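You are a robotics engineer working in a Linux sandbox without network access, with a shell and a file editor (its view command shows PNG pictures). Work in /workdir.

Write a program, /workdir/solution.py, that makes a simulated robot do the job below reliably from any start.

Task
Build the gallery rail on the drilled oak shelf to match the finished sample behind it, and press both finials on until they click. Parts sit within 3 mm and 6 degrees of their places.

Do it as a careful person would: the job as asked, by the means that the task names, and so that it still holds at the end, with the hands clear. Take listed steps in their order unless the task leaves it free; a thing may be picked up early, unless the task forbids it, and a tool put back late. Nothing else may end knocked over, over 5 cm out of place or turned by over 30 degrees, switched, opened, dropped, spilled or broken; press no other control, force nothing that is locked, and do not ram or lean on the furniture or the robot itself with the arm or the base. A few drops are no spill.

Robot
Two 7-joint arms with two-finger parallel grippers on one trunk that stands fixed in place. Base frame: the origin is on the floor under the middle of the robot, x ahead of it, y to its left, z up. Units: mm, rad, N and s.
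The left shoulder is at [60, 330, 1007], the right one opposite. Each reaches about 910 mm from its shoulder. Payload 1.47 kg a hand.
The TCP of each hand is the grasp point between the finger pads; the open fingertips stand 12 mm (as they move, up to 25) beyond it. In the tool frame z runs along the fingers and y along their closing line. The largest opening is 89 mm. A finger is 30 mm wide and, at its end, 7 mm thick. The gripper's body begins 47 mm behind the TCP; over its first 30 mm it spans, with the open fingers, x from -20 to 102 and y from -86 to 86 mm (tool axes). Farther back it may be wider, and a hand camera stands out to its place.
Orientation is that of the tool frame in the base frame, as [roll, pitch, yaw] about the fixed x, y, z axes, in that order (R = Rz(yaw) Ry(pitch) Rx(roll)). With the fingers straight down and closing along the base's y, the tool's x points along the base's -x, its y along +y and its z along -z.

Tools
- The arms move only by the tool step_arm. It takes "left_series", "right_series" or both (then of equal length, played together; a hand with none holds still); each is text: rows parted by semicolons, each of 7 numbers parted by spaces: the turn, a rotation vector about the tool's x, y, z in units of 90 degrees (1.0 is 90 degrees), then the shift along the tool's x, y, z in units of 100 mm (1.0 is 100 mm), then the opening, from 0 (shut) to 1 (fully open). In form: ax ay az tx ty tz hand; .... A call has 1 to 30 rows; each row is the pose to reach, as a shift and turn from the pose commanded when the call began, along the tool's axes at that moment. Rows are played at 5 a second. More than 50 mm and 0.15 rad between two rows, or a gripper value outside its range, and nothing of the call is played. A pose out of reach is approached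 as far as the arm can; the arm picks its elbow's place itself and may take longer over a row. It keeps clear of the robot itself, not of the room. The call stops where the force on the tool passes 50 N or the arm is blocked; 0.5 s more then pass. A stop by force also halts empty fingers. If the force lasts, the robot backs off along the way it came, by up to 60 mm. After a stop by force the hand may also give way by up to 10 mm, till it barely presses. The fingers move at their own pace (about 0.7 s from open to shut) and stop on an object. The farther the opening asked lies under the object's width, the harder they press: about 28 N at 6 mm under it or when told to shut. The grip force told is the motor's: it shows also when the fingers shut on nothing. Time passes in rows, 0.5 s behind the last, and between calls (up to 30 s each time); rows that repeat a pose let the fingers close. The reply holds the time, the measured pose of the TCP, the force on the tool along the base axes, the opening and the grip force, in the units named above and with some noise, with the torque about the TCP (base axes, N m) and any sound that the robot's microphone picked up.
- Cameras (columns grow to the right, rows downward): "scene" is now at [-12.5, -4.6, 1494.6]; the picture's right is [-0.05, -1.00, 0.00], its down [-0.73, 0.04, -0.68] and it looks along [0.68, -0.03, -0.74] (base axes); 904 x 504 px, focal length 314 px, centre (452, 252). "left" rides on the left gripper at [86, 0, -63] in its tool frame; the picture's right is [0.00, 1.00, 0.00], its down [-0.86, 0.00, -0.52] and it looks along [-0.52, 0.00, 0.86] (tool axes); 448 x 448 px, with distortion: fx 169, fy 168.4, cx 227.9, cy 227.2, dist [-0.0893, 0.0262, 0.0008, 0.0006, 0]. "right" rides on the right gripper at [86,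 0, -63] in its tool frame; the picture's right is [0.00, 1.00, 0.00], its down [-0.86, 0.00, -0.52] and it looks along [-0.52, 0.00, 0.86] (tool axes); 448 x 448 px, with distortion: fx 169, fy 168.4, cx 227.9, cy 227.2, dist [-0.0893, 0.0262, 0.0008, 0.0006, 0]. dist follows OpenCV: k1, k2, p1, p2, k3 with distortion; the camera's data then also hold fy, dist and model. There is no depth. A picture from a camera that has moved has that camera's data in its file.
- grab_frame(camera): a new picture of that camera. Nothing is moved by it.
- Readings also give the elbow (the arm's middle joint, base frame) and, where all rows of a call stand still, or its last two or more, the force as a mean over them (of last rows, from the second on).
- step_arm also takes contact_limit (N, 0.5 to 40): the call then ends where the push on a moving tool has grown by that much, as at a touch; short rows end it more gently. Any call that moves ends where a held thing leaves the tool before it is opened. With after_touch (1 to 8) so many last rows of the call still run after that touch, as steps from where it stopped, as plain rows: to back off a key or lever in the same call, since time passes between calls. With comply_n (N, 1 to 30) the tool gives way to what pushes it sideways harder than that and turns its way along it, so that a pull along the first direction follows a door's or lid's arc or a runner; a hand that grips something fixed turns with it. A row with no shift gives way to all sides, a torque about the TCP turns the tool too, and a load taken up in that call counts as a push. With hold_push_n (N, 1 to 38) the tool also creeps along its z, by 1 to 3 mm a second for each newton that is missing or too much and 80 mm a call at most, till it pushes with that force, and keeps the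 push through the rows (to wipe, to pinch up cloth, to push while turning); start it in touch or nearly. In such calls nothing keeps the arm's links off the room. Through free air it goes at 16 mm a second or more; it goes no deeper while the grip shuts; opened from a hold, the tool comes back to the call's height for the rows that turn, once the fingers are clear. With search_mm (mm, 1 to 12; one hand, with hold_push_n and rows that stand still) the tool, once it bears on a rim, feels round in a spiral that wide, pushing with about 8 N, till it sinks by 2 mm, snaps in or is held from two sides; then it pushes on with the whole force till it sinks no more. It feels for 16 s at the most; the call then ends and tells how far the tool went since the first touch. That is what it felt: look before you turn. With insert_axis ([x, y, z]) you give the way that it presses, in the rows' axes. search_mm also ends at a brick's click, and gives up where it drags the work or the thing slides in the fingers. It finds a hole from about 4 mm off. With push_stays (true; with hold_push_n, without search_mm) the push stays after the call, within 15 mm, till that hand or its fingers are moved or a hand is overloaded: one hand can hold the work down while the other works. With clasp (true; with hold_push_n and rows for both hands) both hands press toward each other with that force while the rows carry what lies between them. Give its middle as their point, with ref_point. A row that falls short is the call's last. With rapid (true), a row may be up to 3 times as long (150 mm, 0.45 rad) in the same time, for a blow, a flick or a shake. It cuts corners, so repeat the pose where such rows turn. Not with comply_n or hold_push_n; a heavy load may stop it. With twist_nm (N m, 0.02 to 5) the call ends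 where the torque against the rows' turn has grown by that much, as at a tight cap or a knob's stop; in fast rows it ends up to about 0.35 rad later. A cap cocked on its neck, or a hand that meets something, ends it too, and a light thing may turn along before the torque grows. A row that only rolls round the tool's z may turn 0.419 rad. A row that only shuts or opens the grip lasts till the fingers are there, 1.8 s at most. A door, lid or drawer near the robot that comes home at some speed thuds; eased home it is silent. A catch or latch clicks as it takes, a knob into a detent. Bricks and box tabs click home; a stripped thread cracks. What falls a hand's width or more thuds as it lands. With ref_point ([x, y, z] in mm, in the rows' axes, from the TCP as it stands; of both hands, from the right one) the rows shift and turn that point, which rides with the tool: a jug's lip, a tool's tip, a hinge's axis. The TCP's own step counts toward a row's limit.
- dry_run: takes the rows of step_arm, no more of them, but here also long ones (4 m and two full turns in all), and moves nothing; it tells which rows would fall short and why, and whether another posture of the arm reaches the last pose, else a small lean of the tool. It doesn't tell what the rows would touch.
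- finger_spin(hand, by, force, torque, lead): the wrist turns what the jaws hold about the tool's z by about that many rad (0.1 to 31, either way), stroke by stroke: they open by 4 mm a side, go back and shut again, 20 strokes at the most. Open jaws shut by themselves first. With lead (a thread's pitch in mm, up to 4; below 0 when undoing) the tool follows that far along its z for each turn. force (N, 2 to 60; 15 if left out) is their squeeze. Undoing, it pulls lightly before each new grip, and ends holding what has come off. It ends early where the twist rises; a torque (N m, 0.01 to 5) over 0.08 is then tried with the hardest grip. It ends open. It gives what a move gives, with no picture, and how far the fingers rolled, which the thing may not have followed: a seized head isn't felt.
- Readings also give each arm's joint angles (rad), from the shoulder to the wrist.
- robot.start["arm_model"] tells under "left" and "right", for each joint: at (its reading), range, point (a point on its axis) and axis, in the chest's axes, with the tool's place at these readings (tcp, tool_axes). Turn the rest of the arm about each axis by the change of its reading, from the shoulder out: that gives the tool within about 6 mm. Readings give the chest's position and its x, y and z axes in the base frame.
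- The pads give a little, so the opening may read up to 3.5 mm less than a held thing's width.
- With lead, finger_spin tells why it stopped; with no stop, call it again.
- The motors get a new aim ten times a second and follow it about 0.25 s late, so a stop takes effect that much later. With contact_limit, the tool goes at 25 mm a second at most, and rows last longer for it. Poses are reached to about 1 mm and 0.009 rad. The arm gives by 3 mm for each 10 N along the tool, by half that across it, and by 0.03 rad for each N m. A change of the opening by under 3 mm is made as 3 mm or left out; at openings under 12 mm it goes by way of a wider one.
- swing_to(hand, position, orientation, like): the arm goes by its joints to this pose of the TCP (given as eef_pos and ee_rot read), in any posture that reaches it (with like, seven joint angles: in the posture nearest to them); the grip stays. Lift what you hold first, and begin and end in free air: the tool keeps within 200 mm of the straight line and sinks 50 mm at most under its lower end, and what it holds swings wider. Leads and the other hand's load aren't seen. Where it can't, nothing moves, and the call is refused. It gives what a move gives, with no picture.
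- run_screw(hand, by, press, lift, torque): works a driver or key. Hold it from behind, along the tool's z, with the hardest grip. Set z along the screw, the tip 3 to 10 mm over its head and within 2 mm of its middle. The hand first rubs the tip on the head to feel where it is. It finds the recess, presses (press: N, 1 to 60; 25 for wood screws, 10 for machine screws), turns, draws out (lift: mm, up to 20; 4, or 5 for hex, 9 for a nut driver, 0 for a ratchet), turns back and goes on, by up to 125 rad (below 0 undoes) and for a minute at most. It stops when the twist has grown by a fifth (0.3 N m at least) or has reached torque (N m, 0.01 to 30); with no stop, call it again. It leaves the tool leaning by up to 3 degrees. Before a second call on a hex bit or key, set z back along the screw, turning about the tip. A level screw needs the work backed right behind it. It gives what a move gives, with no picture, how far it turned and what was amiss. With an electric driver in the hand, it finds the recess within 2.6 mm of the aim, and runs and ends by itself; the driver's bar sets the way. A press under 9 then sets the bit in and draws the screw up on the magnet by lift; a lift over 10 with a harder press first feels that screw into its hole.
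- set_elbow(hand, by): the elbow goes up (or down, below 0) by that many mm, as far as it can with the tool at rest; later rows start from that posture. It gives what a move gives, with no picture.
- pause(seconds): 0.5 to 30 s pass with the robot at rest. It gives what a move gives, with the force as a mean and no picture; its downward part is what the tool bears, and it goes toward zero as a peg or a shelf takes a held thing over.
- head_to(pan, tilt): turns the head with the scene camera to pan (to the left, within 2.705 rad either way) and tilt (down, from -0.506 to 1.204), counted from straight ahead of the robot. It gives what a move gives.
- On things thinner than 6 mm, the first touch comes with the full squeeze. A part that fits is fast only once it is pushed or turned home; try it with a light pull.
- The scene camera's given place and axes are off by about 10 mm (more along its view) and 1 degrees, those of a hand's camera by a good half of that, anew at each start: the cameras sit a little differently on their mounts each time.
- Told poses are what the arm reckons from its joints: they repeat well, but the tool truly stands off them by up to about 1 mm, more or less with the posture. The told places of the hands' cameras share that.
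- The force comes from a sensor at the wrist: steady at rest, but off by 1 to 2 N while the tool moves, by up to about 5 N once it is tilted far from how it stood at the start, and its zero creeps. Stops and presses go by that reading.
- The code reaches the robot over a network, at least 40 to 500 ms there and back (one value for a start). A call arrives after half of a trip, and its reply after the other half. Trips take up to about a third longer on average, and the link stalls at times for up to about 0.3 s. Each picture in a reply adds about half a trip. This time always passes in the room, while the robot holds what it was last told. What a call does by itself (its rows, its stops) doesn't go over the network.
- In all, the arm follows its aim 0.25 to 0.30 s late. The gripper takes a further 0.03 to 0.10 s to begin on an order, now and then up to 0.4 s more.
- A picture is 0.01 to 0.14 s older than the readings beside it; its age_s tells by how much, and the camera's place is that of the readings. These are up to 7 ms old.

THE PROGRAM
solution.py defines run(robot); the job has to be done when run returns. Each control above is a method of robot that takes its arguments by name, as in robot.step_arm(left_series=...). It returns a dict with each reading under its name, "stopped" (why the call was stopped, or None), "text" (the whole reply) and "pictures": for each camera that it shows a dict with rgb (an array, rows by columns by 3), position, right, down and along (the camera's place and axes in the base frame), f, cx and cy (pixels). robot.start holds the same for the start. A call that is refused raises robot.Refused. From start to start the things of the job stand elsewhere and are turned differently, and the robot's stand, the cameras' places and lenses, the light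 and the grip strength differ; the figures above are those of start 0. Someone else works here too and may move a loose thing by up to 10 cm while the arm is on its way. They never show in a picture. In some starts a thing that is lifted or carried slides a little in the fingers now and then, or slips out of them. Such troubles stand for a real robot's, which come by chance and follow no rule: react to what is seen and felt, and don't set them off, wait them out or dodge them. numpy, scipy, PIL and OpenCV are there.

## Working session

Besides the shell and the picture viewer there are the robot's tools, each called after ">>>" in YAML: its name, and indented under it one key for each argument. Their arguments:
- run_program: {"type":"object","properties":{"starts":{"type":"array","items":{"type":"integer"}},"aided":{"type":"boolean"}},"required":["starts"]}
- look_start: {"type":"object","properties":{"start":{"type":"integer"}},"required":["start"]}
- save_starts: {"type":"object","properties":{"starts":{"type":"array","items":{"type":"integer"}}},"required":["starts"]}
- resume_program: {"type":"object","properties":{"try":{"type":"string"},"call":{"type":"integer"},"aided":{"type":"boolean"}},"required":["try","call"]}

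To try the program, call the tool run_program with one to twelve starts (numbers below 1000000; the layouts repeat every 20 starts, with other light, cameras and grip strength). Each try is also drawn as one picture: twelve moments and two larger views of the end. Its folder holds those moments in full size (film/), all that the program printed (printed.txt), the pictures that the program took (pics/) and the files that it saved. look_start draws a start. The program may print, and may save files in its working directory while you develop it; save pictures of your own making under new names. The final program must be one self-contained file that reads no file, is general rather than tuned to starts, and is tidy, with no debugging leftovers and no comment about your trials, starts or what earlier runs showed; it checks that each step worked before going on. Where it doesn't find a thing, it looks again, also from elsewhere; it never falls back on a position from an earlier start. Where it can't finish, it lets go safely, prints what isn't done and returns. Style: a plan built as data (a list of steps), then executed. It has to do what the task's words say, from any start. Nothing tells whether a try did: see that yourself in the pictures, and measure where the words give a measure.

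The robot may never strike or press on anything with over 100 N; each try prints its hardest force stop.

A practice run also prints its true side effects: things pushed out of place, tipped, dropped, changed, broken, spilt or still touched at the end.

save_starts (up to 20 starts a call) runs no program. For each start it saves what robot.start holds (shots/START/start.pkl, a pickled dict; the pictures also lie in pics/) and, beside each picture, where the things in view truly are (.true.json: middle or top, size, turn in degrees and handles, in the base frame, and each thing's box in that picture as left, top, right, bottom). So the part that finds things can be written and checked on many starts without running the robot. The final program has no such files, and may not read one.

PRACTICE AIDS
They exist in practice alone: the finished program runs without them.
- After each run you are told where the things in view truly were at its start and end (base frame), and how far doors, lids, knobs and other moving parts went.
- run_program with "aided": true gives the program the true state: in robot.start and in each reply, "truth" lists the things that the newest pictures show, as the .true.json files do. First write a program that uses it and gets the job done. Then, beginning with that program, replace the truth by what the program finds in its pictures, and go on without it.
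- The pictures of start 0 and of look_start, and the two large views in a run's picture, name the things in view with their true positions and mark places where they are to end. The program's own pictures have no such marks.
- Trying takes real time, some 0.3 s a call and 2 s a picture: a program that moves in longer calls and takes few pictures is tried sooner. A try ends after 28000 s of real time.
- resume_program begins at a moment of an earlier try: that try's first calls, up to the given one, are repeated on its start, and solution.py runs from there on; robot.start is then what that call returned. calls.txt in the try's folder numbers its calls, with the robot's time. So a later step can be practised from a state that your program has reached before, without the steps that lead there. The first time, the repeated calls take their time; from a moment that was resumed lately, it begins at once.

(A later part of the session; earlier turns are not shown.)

```bash
cd /workdir; wc -l dev/src/*.py dev/*.py; cat dev/make.sh; cat dev/shim.py
```

```text
    75 dev/src/10_base.py
   190 dev/src/20_parts.py
   159 dev/src/30_arm.py
   174 dev/src/40_vision.py
   132 dev/src/45_search.py
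    57 dev/src/50_grips.py
   169 dev/src/60_bench.py
   254 dev/src/70_work.py
    28 dev/src/90_run.py
    25 dev/ba0.py
    14 dev/ba1.py
     8 dev/held.py
    50 dev/lib0.py
    48 dev/lib1.py
    24 dev/m1.py
    18 dev/m2.py
    23 dev/m3.py
    10 dev/mv.py
    14 dev/o1.py
    16 dev/o10.py
    11 dev/o11.py
    22 dev/o12.py
    12 dev/o2.py
    25 dev/o3.py
    26 dev/o4.py
    28 dev/o5.py
     9 dev/o6.py
     7 dev/o7.py
    15 dev/o8.py
    11 dev/o9.py
    49 dev/off.py
    26 dev/rect.py
    82 dev/shim.py
    33 dev/t_collect.py
    50 dev/t_drop.py
    17 dev/t_res.py
    28 dev/t_stats.py
    18 dev/t_x.py
    25 dev/view.py
    52 dev/vis0.py
    11 dev/z.py
  2045 total
#!/bin/bash
cd /workdir
if [ "$1" = final ]; then cat dev/src/*.py | grep -v '#D$' > solution.py; else cat dev/src/*.py dev/shim.py $1 > solution.py; fi
python -c "import ast;ast.parse(open('solution.py').read())" && wc -l solution.py


# ======================= dev shim =======================
import pickle as _pk, time as _time
np.set_printoptions(precision=2, suppress=True, linewidth=170)
class _Log:
    def __init__(s, robot):
        s._r = robot; s.start = robot.start; s.Refused = robot.Refused; s.n = 0; s.last = robot.start; s.calls = 0; s.truth = robot.start.get('truth'); s.moves=[]
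    def __getattr__(s, name):
        f = getattr(s._r, name)
        def g(**kw):
            if name == 'step_arm' and s.__dict__.get('drop_in') is not None:
                key = [k for k in kw if k.endswith('series')][0]; rows = kw[key].split('; ')
                if len(rows) > s.drop_in and 'contact_limit' not in kw:
                    n, s.drop_in = s.drop_in, None; gap = (s.last[key[:-6] + 'opening'] + 9) / 88.7
                    rows = rows[:n] + [r.rsplit(' ', 1)[0] + ' %.3f' % gap for r in rows[n:n + 4]]
                    g(**{key: '; '.join(rows)}); note('   DEV DROP after row', n)
                    return g(**{key: '; '.join(['0 0 0 0 0 0 0'] * 3)})
                s.drop_in -= len(rows)
                if s.drop_in < 0: s.drop_in = None
            d = f(**kw); s.calls += 1
            if d.get('truth') is not None: s.truth = d['truth']
            if name == 'grab_frame':
                st = {k: v for k, v in s.last.items() if k not in ('pictures', 'truth', 'arm_model')}
                _pk.dump({'pictures': d['pictures'], 'state': st, 'truth': d.get('truth'), 'calls': s.calls}, open('v%03d.pkl' % s.n, 'wb')); s.n += 1
            elif 'left_eef_pos' in d:
                s.last = d
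                s.moves.append((s.calls, name, kw, {k: v for k, v in d.items() if k not in ('pictures', 'arm_model')}))
                extra = {k: v for k, v in d.items() if not k.startswith(('left', 'right', 'chest', 'head', 'time', 'text', 'pictures', 'truth', 'stop'))}
                if extra: note('   extra', extra)
                if d['stopped'] and 'as much as was asked' not in d['stopped']: note('   STOP', d['stopped'][:90])
            return d
        return g
    def dump(s): _pk.dump(s.moves, open('moves.pkl', 'wb'))
_LOG=[None]
_oi=_Log.__init__
def _ni(s,r): _oi(s,r); _LOG[0]=s
_Log.__init__=_ni
def note(*a):
    L=_LOG[0]
    a=[('%.2f'%x if isinstance(x,(float,np.floating)) else x) for x in a]
    if L is None: print(*a); return
    with open('log.txt','a') as f: print('[c%d v%d t%.0f]'%(L.calls,L.n,L.last['time']),*a,file=f)
def _kinds(): return {k.name:k for k in (SPINDLE,POST,FINIAL,SHORT_RAIL,LONG_RAIL,SHELF,RACK)}
def checkpoint(b):
    L=_LOG[0]
    if L is None: return
    objs=list(b.arms)+list(b.things)
    class P(_pk.Pickler):
        def persistent_id(s,o):
            if isinstance(o,(Turned,Plank)): return ('kind',o.name)
            if isinstance(o,_Log): return ('robot',0)
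            if isinstance(o,type) and o.__name__ in ('Arm','Thing','Builder','View'): return ('class',o.__name__)
            return None
        def reducer_override(s,o):
            if isinstance(o,(Arm,Thing,Builder,View)):
                d=dict(o.__dict__)
                if 'reply' in d: d['reply']={k:v for k,v in d['reply'].items() if k not in ('pictures','truth')}
                import copyreg
                return (copyreg._reconstructor,(type(o),object,None),d)
            return NotImplemented
    with open('ck%04d.pkl'%(L.calls+getattr(L,'base',0) if 'base' in L.__dict__ else L.calls),'wb') as f: P(f).dump(b)
def restore(path,robot):
    class U(_pk.Unpickler):
        def persistent_load(s,p):
            return _kinds()[p[1]] if p[0]=='kind' else robot if p[0]=='robot' else globals()[p[1]]
    b=U(open(path,'rb')).load()
    if isinstance(robot,_Log):
        robot.calls=int(path[-8:-4]); robot.last=max((a.reply for a in b.arms),key=lambda r:r['time'])
    return b
def bare_arm(robot,side):
    S0=_pk.load(open('/workdir/shots/0/start.pkl','rb')); real=robot.start
    robot.start=S0; a=Arm(robot,side); robot.start=real
    a.read(robot.pause(seconds=0.5)); a.aim=a.pose; a.gap=0
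    return a
def true_near(arm):
    T=arm.robot.grab_frame(camera=arm.side)['truth']; T=T['things'] if isinstance(T,dict) else T
    t=min([t for t in T if 'shelf' not in t['name']],key=lambda t:np.linalg.norm(np.array(t['centre'])-arm.pose[:3,3]))
    return '%s %s tilt %s rel %s shelf %s'%(t['name'],t['centre'],t['tilt'],np.array(t['centre'])-arm.pose[:3,3],T[0]['centre'])

def truth_of(robot):
    T=robot.truth; return T['things'] if isinstance(T,dict) else T
```

```bash
cd /workdir; cat dev/src/10_base.py dev/src/20_parts.py dev/src/30_arm.py
```

```text
"""Builds the gallery rail on the drilled shelf and presses both finials home.

Lengths are in mm, angles in degrees and forces in N. A pose is a 4 x 4 matrix.
"""
import itertools
from collections import namedtuple

import cv2
import numpy as np
from scipy import ndimage
from scipy.optimize import least_squares
from scipy.spatial.transform import Rotation

inv, norm = np.linalg.inv, np.linalg.norm


class Trouble(Exception):
    """A step did not work out."""


# ---------------------------------------------------------------- poses

def frame(position=(0, 0, 0), yaw=0.0, lean=0.0, roll=0.0):
    pose = np.eye(4)
    pose[:3, :3] = Rotation.from_euler("ZXY", [yaw, roll, -lean], degrees=True).as_matrix()
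    pose[:3, 3] = position
    return pose


def tool(position=(0, 0, 0), yaw=0.0, lean=0.0, roll=0.0):
    """Fingers down, camera on the side of yaw; lean tips the fingers that way."""
    return frame(position, yaw, lean, roll) @ np.diag([1.0, -1.0, -1.0, 1.0])


def tool_angles(pose):
    yaw, roll, pitch = Rotation.from_matrix(pose[:3, :3] * [1, -1, -1]).as_euler("ZXY", degrees=True)
    return np.array([yaw, -pitch, roll])


def nudge(step):
    """The pose of a shift and a rotation vector."""
    pose = frame(step[:3])
    pose[:3, :3] = Rotation.from_rotvec(step[3:], degrees=True).as_matrix()
    return pose


def steps_of(pose):
    return np.r_[pose[:3, 3], Rotation.from_matrix(pose[:3, :3]).as_rotvec(degrees=True)]


def raised(pose, height):
    return frame((0, 0, height)) @ pose


def place(pose, points):
    """Points carried by one pose or by a stack of poses."""
    return points @ np.swapaxes(pose[..., :3, :3], -1, -2) + pose[..., None, :3, 3]


def heading(vector):
    return np.degrees(np.arctan2(vector[1], vector[0]))


def wrap(angle):
    return (angle + 180) % 360 - 180


def unit(vectors):
    return vectors / (norm(vectors, axis=-1, keepdims=True) + 1e-9)


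def dot(a, b):
    return np.sum(a * b, axis=-1, keepdims=True)


# ---------------------------------------------------------------- the parts

RING = np.stack([np.cos(np.arange(24) * np.pi / 12), np.sin(np.arange(24) * np.pi / 12)], axis=1)
UP = np.array([0.0, 0.0, 1.0])


def corners(box):
    return np.array(list(itertools.product(*np.transpose(box))), float)


def lattice(box, spacing):
    lines = [np.linspace(low, high, int((high - low) / spacing) + 2) for low, high in np.transpose(box)]
    return np.array(list(itertools.product(*lines)))


def along_loop(loop, spacing):
    """Evenly spaced points along a closed line, and its direction at each."""
    sides = np.roll(loop, -1, axis=0) - loop
    ends = np.cumsum(norm(sides, axis=1))
    stations = np.arange(spacing / 2, ends[-1], spacing)
    side = np.searchsorted(ends, stations)
    tangents = unit(sides[side])
    return loop[side] + sides[side] - (ends[side] - stations)[:, None] * tangents, tangents


def crosses(eye, points, boxes, margin=0.0, reach=np.inf):
    """Which lines of sight from the eye through the points meet a box; reach 1 ends them at the points."""
    grown = boxes + [[-margin], [margin]]
    times = (grown[:, :, None] - eye) / (points - eye + 1e-9)
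    enter, leave = times.min(axis=1).max(axis=-1), times.max(axis=1).min(axis=-1)
    return ((enter < leave) & (leave > 0) & (enter < reach)).any(axis=0)


def box_distance(points, boxes):
    """How far points lie outside the nearest of some boxes."""
    nearest = np.inf
    for low, high in boxes:
        nearest = np.minimum(nearest, np.maximum(low - points, points - high).max(axis=-1))
    return nearest


class Turned:
    """A part from the lathe, as convex pieces of (height, radius); height 0 is the face that it stands on.

    Its beds are the ways it can rest on a flat top, as poses over the origin with its length along x.
    """
    round = True

    def __init__(self, name, width, pieces, dark=False):
        self.name, self.width, self.dark = name, width, dark
        self.pieces = [np.array([(*(r * spoke), h) for h, r in piece for spoke in RING]) for piece in pieces]
        self.boxes = np.array([[piece.min(axis=0), piece.max(axis=0)] for piece in self.pieces])
        self.corners = np.vstack([piece[::6] for piece in self.pieces])
        self.foot, self.top = self.corners[:, 2].min(), self.corners[:, 2].max()
        self.radius = self.corners[:, 0].max()
        self.skin = np.vstack([piece[::3] for piece in self.pieces]
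                              + [lattice([(0, 0, self.foot), (0, 0, self.top)], 5)])
        lying = frame((0, 0, self.radius), 0, -90) @ frame((0, 0, -(self.foot + self.top) / 2))
        self.beds = [lying] if self.foot < 0 else [frame(), lying]

    def outline(self, eye, up):
        """Points of the outline seen from the eye, the outline's direction there, and which are hole rims."""
        ahead = unit([0, 0, self.top / 2] - eye)
        right = unit(np.cross(ahead, [0.3, 0.5, 0.1]))
        axes = np.stack([right, np.cross(right, ahead)], axis=1)

        def flat(points):
            return np.float32(100 * (points - eye) @ axes / dot(points - eye, ahead))

        loops = [piece[cv2.convexHull(flat(piece), returnPoints=False)[:, 0]] for piece in self.pieces]
        points, tangents = [], []
        for loop in loops:
            own, directions = along_loop(loop, 1.2)
            others = [flat(other) for other in loops if other is not loop]
            beside = flat(own + 0.5 * unit(np.cross(directions, eye - own)))
            free = [all(cv2.pointPolygonTest(other, tuple(spot.tolist()), False) < 0 for other in others)
                    for spot in beside]
            points.append(own[free])
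            tangents.append(directions[free])
        points = np.vstack(points)
        return points, np.vstack(tangents), np.zeros(len(points), bool)


class Plank:
    """A flat part, as boxes with holes through them; its beds are flat, on either side and upside down."""
    round = dark = False

    def __init__(self, name, boxes, holes, bore=3.3):
        self.name, self.boxes, self.holes = name, np.array(boxes, float), np.array(holes, float)
        self.corners = np.vstack([corners(box) for box in self.boxes])
        self.foot, self.top = self.corners[:, 2].min(), self.corners[:, 2].max()
        self.width = np.ptp(self.corners[:, 1])
        centred = frame((0, 0, -(self.foot + self.top) / 2))
        turned = [frame(roll=roll) @ centred for roll in (0, 90, -90, 180)]
        self.beds = [raised(pose, -place(pose, self.corners)[:, 2].min()) for pose in turned]
        self.faces = [self.upper_edges(bed, bore) for bed in self.beds]
        self.skin = np.vstack([points[~in_hole] for points, _, in_hole in self.faces[::3]])

    def upper_edges(self, bed, bore):
        boxes = np.sort(place(bed, self.boxes), axis=1)
        rims = [along_loop(corners(box)[[1, 5, 7, 3]], 4.0) for box in boxes]
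        count = sum(len(points) for points, _ in rims)
        for x, y, _ in place(bed, self.holes) if abs(bed[2, 2]) > 0.5 else ():
            top = max(high[2] for low, high in boxes if low[0] < x < high[0])
            rims.append(along_loop((x, y, top) + np.c_[bore * RING[::-1], np.zeros(24)], 1.0))
        points, tangents = (np.vstack(part) for part in zip(*rims))
        return place(inv(bed), points), tangents @ bed[:3, :3], np.arange(len(points)) >= count

    def outline(self, eye, up):
        """As for a turned part, but only the upper edges, which stay sharp in any light."""
        index = np.argmax([bed[2, :3] @ up for bed in self.beds])
        points, tangents, in_hole = self.faces[index]
        beside = points + 0.6 * np.cross(tangents, self.beds[index][2, :3])
        keep = ~np.where(in_hole, crosses(eye, points, self.boxes, -0.2, 1.0), crosses(eye, beside, self.boxes))
        return points[keep], tangents[keep], in_hole[keep]


PEG_BODY, RAIL_HEIGHT, SHELF_HEIGHT, RACK_HEIGHT = 46.0, 14.0, 21.0, 18.0
TENON = [(-10, 2.3), (-9, 3.1), (0, 3.1)]
SPINDLE_HALF = [TENON, [(0, 6.5), (7, 6.5)], [(7, 5.5), (10, 5.5), (11, 4.6)]]
SPINDLE = Turned("spindle", 13.0, SPINDLE_HALF + [[(PEG_BODY - h, r) for h, r in piece] for piece in SPINDLE_HALF]
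                 + [[(11, 4.6), (15, 5.8), (20, 7.25), (23, 7.5), (26, 7.25), (31, 5.8), (35, 4.6)]])
POST = Turned("post", 20.0, [TENON, [(0, 10), (23, 10), (PEG_BODY, 10)],
                             [(PEG_BODY, 3.1), (58, 3.1), (69, 3.1), (70, 2.3)]], dark=True)
FINIAL = Turned("finial", 19.0, [[(0, 9), (3.5, 9), (5.5, 7.5)],
                                 [(5, 7.2), (9, 8.9), (13, 9.3), (17, 8.5), (21, 5.9), (23.5, 2.3)]], dark=True)
SHORT_RAIL = Plank("short rail", [[(-72, -10, 0), (-51.6, 10, 7)], [(-51.6, -10, 0), (72, 10, 14)]],
                   [(x, 0, 0) for x in (-62, 0, 60)], 3.6)
LONG_RAIL = Plank("long rail", [[(-190, -10, 7), (-169.6, 10, 14)], [(-169.6, -10, 0), (169.6, 10, 14)],
                                [(169.6, -10, 7), (190, 10, 14)]],
                  [(x, 0, 0) for x in (-180, -108, -36, 36, 108, 180)], 3.6)
SHELF = Plank("shelf", [[(-80, -200, -19), (80, 200, 0)]],
              [(-62, y, 0) for y in (-180, -108, -36, 36, 108, 180)]
              + [(x, y, 0) for x in (0, 60) for y in (-180, 180)])
RACK_HOLES = [(x, y, 0) for x in (-24, 24) for y in (-72, -36, 0, 36, 72)]
RACK = Plank("rack", [[(-42, -100, -RACK_HEIGHT), (42, 100, 0)]], RACK_HOLES + [(0, -92, 0), (0, 92, 0)])
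PARTS = {LONG_RAIL: 1, SHORT_RAIL: 2, POST: 2, SPINDLE: 8, FINIAL: 2}
PEGS = (POST, SPINDLE)


class Thing:
    """A part and where it is: local is its pose on the thing or in the hand that carries it, if any.

    A rough thing was not measured well enough for anything but to be laid on the bare table.
    """

    def __init__(self, kind, local, carrier=None, rough=False):
        self.kind, self.local, self.carrier, self.rough = kind, local, carrier, rough

    @property
    def pose(self):
        return self.carrier.pose @ self.local if self.carrier else self.local

    def put(self, pose, carrier):
        self.local, self.carrier = inv(carrier.pose) @ pose if carrier else pose, carrier

    @property
    def corners(self):
        return place(self.pose, self.kind.corners)

    @property
    def middle(self):
        return place(self.pose, np.array([[0, 0, (self.kind.foot + self.kind.top) / 2]]))[0]

    @property
    def bed(self):
        return max(self.kind.beds, key=lambda bed: bed[2, :3] @ self.pose[2, :3])

    @property
    def upright(self):
        return self.pose[2, 2] > 0.8


def fingertip(gap):
    """How far the fingertips stand beyond the TCP."""
    return np.sqrt(55 ** 2 - (gap / 2 - 9) ** 2) - 29.9


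def hand_boxes(gap):
    """The fingers, then the rest of the hand, as boxes in the tool frame."""
    half, tip = gap / 2, fingertip(gap)
    finger = np.array([[(-15, half, tip - 12), (15, half + 7, tip)], [(-15, half, tip - 42), (15, half + 15, tip - 12)],
                       [(-15, half + 2, tip - 55), (15, half + 30, tip - 42)],
                       [(-15, half + 2, -50), (15, max(58, half + 42), tip - 55)]])
    other = np.sort(finger * [1, -1, 1], axis=1)
    body = [[(-28, -56, -100), (34, 56, -47)], [(-45, -58, -290), (45, 58, -100)],
            [(-61, -22, -130), (-28, 22, -84)], [(74, -17, -106), (117, 17, -68)]]
    return np.vstack([finger, other, body])


# ---------------------------------------------------------------- the arms

FULL_GAP = 88.7
UPPER_ARM, FOREARM, ELBOW_KINK = 297.7, 351.2, np.radians(12.75)
WRIST_ALONG, WRIST_ACROSS = 247.0, 76.0
AT_EASE = [-0.3, -0.3, 0.0, 2.3, 0.0, 1.1, -0.3]


class Arm:
    """One arm, with the pose that it was last told (aim) and the one that it reports (pose)."""

    def __init__(self, robot, side):
        self.robot, self.side = robot, side
        self.sign = 1 if side == "left" else -1
        self.shoulder = np.add(robot.start["chest position"], robot.start["arm_model"][side]["point"][0])
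        self.offset = np.zeros(3)
        self.read(robot.start)
        self.aim, self.gap, self.load, self.parked = self.pose, FULL_GAP, None, False
        picture = robot.start["pictures"][side]
        camera = frame(picture["position"])
        axes = np.transpose([picture["right"], picture["down"], picture["along"]])
        camera[:3, :3] = Rotation.from_matrix(axes).as_matrix()
        self.mount = inv(self.pose) @ camera

    def read(self, reply):
        self.reply = reply
        self.pose = frame(reply[self.side + "_eef_pos"] + self.offset)
        self.pose[:3, :3] = Rotation.from_euler("xyz", reply[self.side + "_ee_rot"]).as_matrix()
        self.opening = reply[self.side + "_opening"]
        self.force = np.array(reply[self.side + "_ft_force"])

    def bearing(self, point):
        return heading(point - self.shoulder)

    def posture(self, poses):
        """Spare reach, bend of the wrist and turn of the last joint at a stack of poses, elbow up."""
        along = poses[..., :3, 2]
        flange = poses[..., :3, 3] - WRIST_ALONG * along - self.shoulder
        outward = across = unit(flange - dot(flange, along) * along)
        for _ in range(3):
            wrist = flange - WRIST_ACROSS * across
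            length, line = norm(wrist, axis=-1, keepdims=True), unit(wrist)
            cosine = (length ** 2 + FOREARM ** 2 - UPPER_ARM ** 2) / (2 * length * FOREARM)
            droop = np.arccos(np.clip(cosine, -1, 1)) + ELBOW_KINK
            forearm = np.cos(droop) * line + np.sin(droop) * unit(line * line[..., 2:] - [0, 0, 1])
            sideways = forearm - dot(forearm, along) * along
            across = unit(sideways)
        bend = np.degrees(np.arctan2(norm(sideways, axis=-1), dot(forearm, along)[..., 0]))
        bend = np.where(dot(across, outward)[..., 0] > 0, bend, -bend)
        turn = np.degrees(np.arctan2(dot(across, poses[..., :3, 1]), dot(across, poses[..., :3, 0])))
        return UPPER_ARM + FOREARM - length[..., 0], bend, turn[..., 0]

    def strain(self, poses):
        """0 where the arm is at ease; 1 and more where it cannot be relied on."""
        spare, bend, turn = self.posture(poses)
        return (np.maximum(0, (25 - spare) / 20) ** 2 + np.maximum(0, (28 - bend) / 14) ** 2
                + np.maximum(0, (abs(turn) - 140) / 28) ** 2)

    def follow(self, poses, gap=None, stride=45.0, rest=0, **options):
        """Moves through the poses in straight lines; tells whether the last one was reached unstopped."""
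        self.gap, self.parked = self.gap if gap is None else gap, False
        rows, last = [], self.aim
        for pose in poses:
            step = steps_of(inv(last) @ pose)
            count = int(np.ceil(max(norm(step[:3]) / stride, norm(step[3:]) / 7.5, 0.1)))
            rows += [last @ nudge(step * (i + 1) / count) for i in range(count)]
            last = pose
        rows += [last] * rest
        for first in range(0, len(rows), 30):
            batch = rows[first:first + 30]
            numbers = [np.r_[step[3:] / 90, step[:3] / 100, self.gap / FULL_GAP]
                       for step in (steps_of(inv(self.aim) @ row) for row in batch)]
            series = "; ".join(" ".join(f"{value:.5f}" for value in row) for row in numbers)
            self.read(self.robot.step_arm(**{self.side + "_series": series}, **options))
            self.aim = batch[-1].copy()
            if self.load and self.opening < 0.6 * self.load.kind.width:
                self.aim = self.pose
                raise Trouble(f"the {self.load.kind.name} slipped out of the fingers")
            if self.reply["stopped"]:
                self.aim[2, 3] = self.pose[2, 3]
            miss = steps_of(inv(self.aim) @ self.pose)
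            astray = (norm(miss[:3]) > 6 or norm(miss[3:]) > 2) and norm(self.force) < 7
            if astray:
                self.aim = self.pose
            if astray or self.reply["stopped"]:
                return False
        return True

    def rise(self, height, **options):
        return self.follow([raised(self.aim, height)], **options)

    def grip(self, gap):
        self.follow([self.aim], gap, rest=3)

    def travel(self, goal, floor, gap=None):
        """Goes to a pose with fingers and load kept above the height floor on the way."""
        ends = []
        for pose in (self.aim, goal):
            angles, bearing = tool_angles(pose), self.bearing(pose[:3, 3])
            angles[0] = bearing + wrap(angles[0] - bearing)
            ends.append(np.r_[pose[:3, 3], angles])
        change = ends[1] - ends[0]
        count = int(np.ceil(max(norm(change[:3]) / 44, norm(change[3:]) / 7.3, 1)))
        lowest = np.array([[-15, 0, 25], [15, 0, 25], [-60, 0, -85], [100, 0, -70]])
        if self.load:
            lowest = np.vstack([lowest, place(self.load.local, self.load.kind.corners)])
        way = []
        for i in range(count + 1):
            x, y, z, yaw, lean, roll = ends[0] + change * i / count
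            choices = np.array([tool((x, y, z), yaw, lean * share, roll) for share in np.linspace(1, 0, 11)])
            choices[:, 2, 3] += np.maximum(0, floor - place(choices, lowest)[..., 2].min(axis=1))
            cost = self.strain(choices) + np.linspace(0, 1, 11) ** 2
            way.append(choices[np.argmin(cost) if 0 < i < count else 0])
        if not self.follow(way + [goal], gap, rest=1):
            raise Trouble(f"the {self.side} arm did not get where it was sent")
        self.aim = self.aim @ nudge(0.4 * steps_of(inv(self.aim) @ self.pose))

    def park(self, floor):
        """Draws the hand back to its own side and puts the joints at ease."""
        if self.parked:
            return
        self.rise(max(0, floor + 80 - self.pose[2, 3]))
        position = self.shoulder + [370, 120 * self.sign, -20]
        self.read(self.robot.swing_to(hand=self.side, position=position.tolist(), orientation=[np.pi, 0, 0],
                                      like=AT_EASE))
        self.aim, self.parked = self.pose, True

    def settle(self, goal, point, within=0.4, yaw_within=1.0):
        """Comes down to a pose, and again until a point of the tool frame is over its place.

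        The arm lands on a coarse grid that shifts with each move, so only the axes that are off are moved.
        """
        self.follow([goal])
        for _ in range(10):
            miss = (place(self.pose, point[None]) - place(goal, point[None]))[0] * [1, 1, 0]
            turn = steps_of(self.pose @ inv(goal))[5]
            off, askew = abs(miss) > within, abs(turn) > yaw_within
            if not (off.any() or askew):
                return
            again = self.aim.copy()
            again[:3, :3] = frame(yaw=-0.7 * turn * askew)[:3, :3] @ again[:3, :3]
            again[:3, 3] -= 0.7 * miss * off
            away = again.copy()
            away[:3, :3] = frame(yaw=1.3 * np.sign(turn) * askew)[:3, :3] @ away[:3, :3]
            away[:3, 3] += 2.6 * np.sign(miss) * off + [0, 0, 2]
            self.follow([away, again])

    def eye(self, position, yaw, lean):
        """The pose that puts the camera at a place, drawn in toward the shoulder as far as need be."""
        pose = tool(position, yaw, lean)
        pose[:3, 3] -= pose[:3, :3] @ self.mount[:3, 3]
        while self.posture(pose)[0] < 15:
            pose[:2, 3] -= 5 * unit(pose[:2, 3] - self.shoulder[:2])
        return pose

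    def look(self):
        return View(self, self.robot.grab_frame(camera=self.side)["pictures"][self.side])
```

```bash
cd /workdir; cat dev/src/40_vision.py dev/src/45_search.py
```

```text
# ---------------------------------------------------------------- seeing

class View:
    """A picture from a hand's camera, balanced so that the table is grey and wood is red minus blue."""

    def __init__(self, arm, picture):
        self.arm, self.tool, self.lens = arm, arm.pose, picture
        self.hand = hand_boxes(arm.opening)[:9]
        rgb = cv2.GaussianBlur(np.float32(picture["rgb"]), (0, 0), 0.7)
        pixels = rgb[::4, ::4].reshape(-1, 3)
        bright = pixels.max(axis=1)
        grey = pixels[(np.ptp(pixels, axis=1) < 0.25 * bright) & (bright > 30) & (bright < 200)]
        self.rgb = rgb * np.float32(80 / np.median(grey[:, 1]) / np.median(grey / grey[:, 1:2], axis=0))
        self.wood = self.rgb[..., 0] - self.rgb[..., 2]

    @property
    def camera(self):
        return self.tool @ self.arm.mount

    def project(self, points):
        """Pixels of points that are given in the camera's frame."""
        x, y = np.moveaxis(np.clip(points[..., :2] / np.maximum(points[..., 2:], 1e-3), -2.5, 2.5), -1, 0)
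        k1, k2, p1, p2, k3 = self.lens["dist"]
        r2 = x * x + y * y
        radial = 1 + r2 * (k1 + r2 * (k2 + r2 * k3))
        column = self.lens["f"] * (x * radial + 2 * p1 * x * y + p2 * (r2 + 2 * x * x)) + self.lens["cx"]
        row = self.lens["fy"] * (y * radial + 2 * p2 * x * y + p1 * (r2 + 2 * y * y)) + self.lens["cy"]
        return np.stack([column, row], axis=-1)

    def pixels(self, points):
        return self.project(place(inv(self.camera), points))

    def shows(self, points, margin=2.0):
        """Which points lie in the picture and clear of the hand."""
        pixels = self.pixels(points)
        inside = ((pixels > 4) & (pixels < np.array(self.wood.shape[::-1]) - 5)).all(axis=-1)
        return inside & ~crosses(self.arm.mount[:3, 3], place(inv(self.tool), points), self.hand, margin)


def sample(image, pixels):
    return cv2.remap(image, np.float32(pixels), None, cv2.INTER_CUBIC, borderMode=cv2.BORDER_REPLICATE)


Marks = namedtuple("Marks", "view points pixels normals offsets clear")


def find_edges(view, thing, pose, others, span):
    """Looks across the expected outline, span pixels to either side, for where the wood ends."""
    eye = view.camera[:3, 3]
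    local, tangents, in_hole = thing.kind.outline(place(inv(pose), eye[None])[0], pose[2, :3])
    points = place(pose, local)
    keep = view.shows(points)
    for other in others:
        back = inv(other.pose)
        keep &= ~crosses(place(back, eye[None])[0], place(back, points), other.kind.boxes, 2.0,
                         np.where(in_hole, 1.0 if other.kind.round else 0.97, np.inf))
    if keep.sum() < 4:
        return None
    pixels = view.pixels(points[keep])
    normals = unit(view.pixels(place(pose, (local + 0.3 * tangents)[keep])) - pixels) @ [[0, 1], [-1, 0]]
    steps = np.arange(-span - 2, span + 2.1, 0.5)
    profiles = sample(view.wood, pixels[:, None] + steps[:, None] * normals[:, None])
    drops, steps = profiles[:, :-4] - profiles[:, 4:], steps[2:-2]
    best = 2 + np.argmax((drops * (1 - 0.4 * (steps / span) ** 2))[:, 2:-2], axis=1)
    around = best[:, None] + np.arange(-2, 3)
    peak = np.take_along_axis(drops, around, axis=1)
    slope, curve = peak @ [-2, -1, 0, 1, 2] / 10, peak @ [-2, 1, 2, 1, -2] / 7
    shift = slope / np.maximum(curve, 1e-3)
    clear = (peak[:, 2] > 7) & (abs(shift) < 1.2)
    return Marks(view, local[keep], pixels, normals, steps[best] + 0.5 * np.clip(shift, -1, 1), clear)


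def fit(thing, views, others, spread, pivot=None, spans=(8, 4, 2, 2), mount_spread=None):
    """The pose at which a thing's outline meets the edges in the views, and the share of the outline that does.

    spread tells how far it may shift and turn about the pivot; with mount_spread the camera's seat is fitted too.
    """
    pivot = frame(thing.middle) if pivot is None else pivot
    arm, start, seat = views[0].arm, inv(pivot) @ thing.pose, views[0].arm.mount
    guess, share = np.zeros(7 if mount_spread is None else 13), 0.0

    def apply(values):
        if mount_spread is not None:
            arm.mount = seat @ nudge(values[7:] * mount_spread)
        return pivot @ nudge(values[1:7] * spread) @ start

    def misses(values):
        pose, swell = apply(values), 0.3 * values[0]
        return np.concatenate([
            (dot(m.view.pixels(place(pose, m.points)) - m.pixels, m.normals)[:, 0] + swell - m.offsets)
            for m in marks])

    for span in spans:
        marks = [find_edges(view, thing, apply(guess), others, span) for view in views]
        marks = [m for m in marks if m]
        if not marks:
            break
        clear, tolerance = np.concatenate([m.clear for m in marks]), span / 4

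        def residuals(values):
            error = misses(values)[clear] / tolerance
            return np.r_[np.sign(error) * np.sqrt(np.log1p(error ** 2)), values]

        guess = least_squares(residuals, guess, diff_step=None, max_nfev=15, xtol=1e-4, ftol=1e-4).x
        share = np.sum(clear * np.exp(-misses(guess) ** 2 / 2)) / max(len(clear), 25)
    return apply(guess), share


RESTING = np.array([10, 10, 0.05, 0.01, 0.01, 10])
LOOSE = np.array([10, 10, 1.0, 0.1, 0.1, 20])
AREA, CELL = np.array([[496, -640], [900, 640]]), 2.0
CHART_SHAPE = tuple(np.int32((AREA[1] - AREA[0]) / CELL))


def best_fit(kind, poses, views, others, spread=RESTING, **options):
    """Of several guesses at a thing's pose, the one that fits best."""
    fits = [fit(Thing(kind, pose), views, others, spread, **options) for pose in poses]
    return max(fits, key=lambda found: found[1])


def plan_view(views, height):
    """The work area from straight above, as colours; each spot comes from the views that look down on it most."""
    x, y = np.meshgrid(*(np.arange(low, high, CELL) for low, high in AREA.T), indexing="ij")
    points = np.stack([x, y, np.full_like(x, height)], axis=-1).reshape(-1, 3)
    total, weights = 0.0, 1e-12
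    for view in views:
        steep = -unit(points - view.camera[:3, 3])[:, 2:]
        weight = (view.shows(points, 4.0)[:, None] * steep ** 24).reshape(*x.shape, 1)
        total = total + weight * sample(view.rgb, view.pixels(points).reshape(*x.shape, 2))
        weights = weights + weight
    return np.float32(total / weights)


def woodiness(rgb):
    return np.clip(((rgb[..., 0] - rgb[..., 2]) / (rgb[..., 0] + rgb[..., 2] + 10) - 0.06) / 0.08, 0, 1)


def to_cells(points):
    return (points[..., :2] - AREA[0]) / CELL


def look_up(chart, points):
    cells = np.clip(to_cells(points) + 0.5, 0, np.subtract(CHART_SHAPE, 1)).astype(int)
    return chart[cells[..., 0], cells[..., 1]]


def paint(chart, cells, value, margin):
    """Fills the hull of some cells, and a margin of cells round it."""
    hull = cv2.convexHull(np.int32(np.round(np.clip(cells[:, ::-1], -5000, 5000))))
    cv2.fillConvexPoly(chart, hull, value)
    cv2.polylines(chart, [hull], True, value, int(2 * margin) + 1)


def blank(chart, thing, margin):
    """Wipes a thing off a chart of the work area."""
    paint(chart, to_cells(thing.corners), 0, margin / CELL)


def match(chart, length, width):
    """Where on the chart a patch of this size stands out best: score, middle and direction."""
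    size = int((np.hypot(length, width) / 2 + 14) / CELL)
    x, y = np.meshgrid(*[np.arange(-size, size + 1) * CELL] * 2, indexing="ij")
    found = []
    for yaw in np.arange(0, 180, 3 if length > 100 else 15):
        turned = (x + 1j * y) * np.exp(-1j * np.radians(yaw))
        outside = np.maximum(abs(turned.real) - length / 2, abs(turned.imag) - width / 2)
        inner, ring = (outside < -2) & (outside > -30), (outside > 3) & (outside < 11)
        scores = cv2.filter2D(chart, -1, np.float32(inner / inner.sum() - ring / ring.sum()),
                              borderType=cv2.BORDER_CONSTANT)
        cell = np.unravel_index(np.argmax(scores), scores.shape)
        found.append((scores[cell], AREA[0] + CELL * np.array(cell), yaw))
    return max(found, key=lambda entry: entry[0])


# ---------------------------------------------------------------- searching for a part that may lie anywhere

def relief_of(things, table):
    """A chart of the heights of some things."""
    chart = np.full(CHART_SHAPE, table, np.float32)
    solids = [place(thing.pose, corners(box)) for thing in things for box in thing.kind.boxes]
    for solid in sorted(solids, key=lambda solid: solid[:, 2].max()):
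        paint(chart, to_cells(solid), float(solid[:, 2].max()), 0)
    return chart


def poses_of(spots):
    """The poses of spots given as x, y, z, yaw and slope."""
    poses = np.tile(np.eye(4), (len(spots), 1, 1))
    poses[:, :3, :3] = Rotation.from_euler("ZY", spots[:, 3:] * [1, -1], degrees=True).as_matrix()
    poses[:, :3, 3] = spots[:, :3]
    return poses


class Sight:
    """A view as a camera looking straight down would have it, with the tops of the known things that it shows."""
    SIZE, FOCUS = 480, 200.0

    def __init__(self, view, dark, things):
        self.eye = view.camera[:3, 3]
        slopes = (np.moveaxis(np.indices((self.SIZE, self.SIZE)), 0, -1) - self.SIZE / 2) / self.FOCUS
        points = self.eye + 300 * np.dstack([slopes, -np.ones(slopes.shape[:2])])
        red, green, blue = np.moveaxis(sample(view.rgb, view.pixels(points)), -1, 0)
        if dark:
            redness = (red - 2 * green + blue) / (red + green + blue + 40)
            self.tone = np.maximum(cv2.GaussianBlur(redness, (0, 0), 1.3), -0.01) / 0.025
        else:
            self.tone = np.log(np.maximum(red - blue, 0) + 15) / 0.13
        self.tops = np.zeros_like(self.tone)
        for thing in sorted(things, key=lambda thing: thing.corners[:, 2].max()):
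            paint(self.tops, self.spread(thing.corners), thing.corners[:, 2].max(), 2)
        shown = view.shows(points[::4, ::4].reshape(-1, 3), 4.0).reshape(self.SIZE // 4, -1)
        self.tops[~ndimage.binary_erosion(shown).repeat(4, axis=0).repeat(4, axis=1)] = np.inf

    def spread(self, points):
        return (points[..., :2] - self.eye[:2]) * (self.FOCUS / (self.eye[2] - points[..., 2:])) + self.SIZE / 2

    def read(self, points):
        """The tone at points, and whether no known thing is in their way."""
        cell = tuple(np.moveaxis(np.clip(self.spread(points) + 0.5, 0, self.SIZE - 1).astype(int), -1, 0))
        return self.tone[cell], self.tops[cell] < points[..., 2] - 2


class Search:
    """Tries out where a part of some kind may lie, on the table or on the known things."""

    def __init__(self, kind, views, things, table):
        self.kind, self.sights = kind, [Sight(view, kind.dark, things) for view in views]
        low = [thing for thing in things if thing.corners[:, 2].max() < table + 45]
        self.reliefs = [relief_of(low, table)] + [relief_of(things, table)] * (not kind.round)
        self.length = np.ptp(place(kind.beds[-1], kind.corners)[:, 0])

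    def keel(self, bed):
        """Points along the part's underside."""
        solid = place(bed, self.kind.skin)
        stations = np.arange(solid[:, 0].min() + 2, solid[:, 0].max(), 5)
        return np.array([(x, 0, solid[abs(solid[:, 0] - x) < 5.1, 2].min()) for x in stations])

    def rest(self, spots, keel, relief):
        """The spots with the height and slope at which the part comes to rest there."""
        need = look_up(relief, place(poses_of(spots * [1, 1, 0, 1, 0]), keel)) - keel[:, 2]
        slopes = np.array([0, -2, 2, -4, 4, -7, 7, -10, 10, -14, 14, -19, 19, -25, 25, -32, 32])
        heights = np.stack([(need - np.tan(np.radians(slope)) * keel[:, 0]).max(axis=1) for slope in slopes], axis=1)
        best = np.argmin(heights + 0.05 * abs(slopes), axis=1)
        return np.c_[spots[:, :2], heights[np.arange(len(spots)), best], spots[:, 3], slopes[best]]

    def evidence(self, poses, bed, count=200):
        """How well the views show the part's outline at each of a stack of places for its bed; 1 is best."""
        points, tangents, in_hole = self.kind.outline(place(inv(bed), 2000 * UP[None])[0], bed[2, :3])
        every = len(points) // count + 1
        points, in_hole = place(bed, points[::every]), in_hole[::every]
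        outward = unit(np.cross(tangents[::every] @ bed[:3, :3].T, UP))
        pairs = np.float32(np.vstack([points - 2 * outward, points + 2.5 * outward]))
        weights = np.array([norm(poses[:, :3, 3] - sight.eye, axis=1) ** -4.0 for sight in self.sights])
        weights /= weights.max(axis=0)
        total, seen = np.full((2, len(poses), len(points)), 0.05) * [[[UNSEEN]], [[1]]]
        for sight, weight in zip(self.sights, weights):
            near = weight > 0.15
            tone, clear = sight.read(place(np.float32(poses[near]), pairs))
            clear = clear.reshape(-1, 2, len(points)).all(axis=1) * weight[near, None]
            total[near] += clear * np.clip(tone[:, :len(points)] - tone[:, len(points):], -0.5, 1)
            seen[near] += clear
        each = total / seen
        flanks = [each[:, ~in_hole & (side * outward[:, 1] > 0.5)].mean(axis=1) for side in (-1, 1)]
        return (np.minimum(*flanks) + each.mean(axis=1)) / 2

    def sweep(self, cells, bed):
        """The best spots among all directions at some cells, and their scores."""
        keel, found = self.keel(bed), []
        turn = 360 if self.kind is POST else 180
        for yaw in np.arange(0, turn, min(600 / self.length, 30)):
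            along = cells @ [np.cos(np.radians(yaw)), np.sin(np.radians(yaw))]
            some = cells if self.kind.round else cells[along % (self.length / 8) < 4.5]
            spots = np.c_[some, np.zeros((len(some), 3)) + (0, yaw, 0)]
            for relief in self.reliefs:
                spots = self.rest(spots, keel, relief)
                found.append(np.c_[spots, self.evidence(poses_of(spots), bed, 36)])
        found = np.vstack(found)
        return found[np.argsort(-found[:, 5])[:3000], :5]

    def hone(self, spot, bed, shift=4.0):
        """The best spot near a given one, and its score."""
        keel, chance = self.keel(bed), np.random.default_rng(0)
        spread = np.array([1, 1, 1, 150 / self.length, 150 / self.length])
        slide = np.array([np.cos(np.radians(spot[3])), np.sin(np.radians(spot[3])), 0, 0, 0]) * self.length / 60
        spots = spot[None]
        for size in shift * 0.7 ** np.arange(7):
            steps = chance.normal(size=(400, 5)) * spread + chance.normal(size=(400, 1)) * slide
            spots = np.vstack([spots, spots[np.arange(400) % len(spots)] + size * steps])
            resting = self.rest(spots, keel, self.reliefs[0])
            spots[::2] = resting[::2]
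            under = place(poses_of(spots), keel)
            spots[:, 2] += np.maximum(0, (look_up(self.reliefs[0], under) - under[..., 2]).max(axis=1))
            scores = self.evidence(poses_of(spots), bed, 100) - 0.05 * np.tanh((spots[:, 2] - resting[:, 2]) / 4)
            spots = spots[np.argsort(-scores)[:15]].repeat(2, axis=0)
        return scores.max(), spots[0]

    def leads(self, cells, count):
        """The likeliest spots, best first."""
        spots, found = self.sweep(cells, self.kind.beds[0]), []
        while len(spots) and len(found) < 3 * count:
            found.append(max((self.hone(spots[0], bed) for bed in self.kind.beds[:2]), key=lambda lead: lead[0]))
            spots = spots[norm(spots[:, :2] - spots[0, :2], axis=1) > self.length / 4]
        return sorted(found, key=lambda lead: -lead[0])[:count]


UNSEEN = 0.3
```

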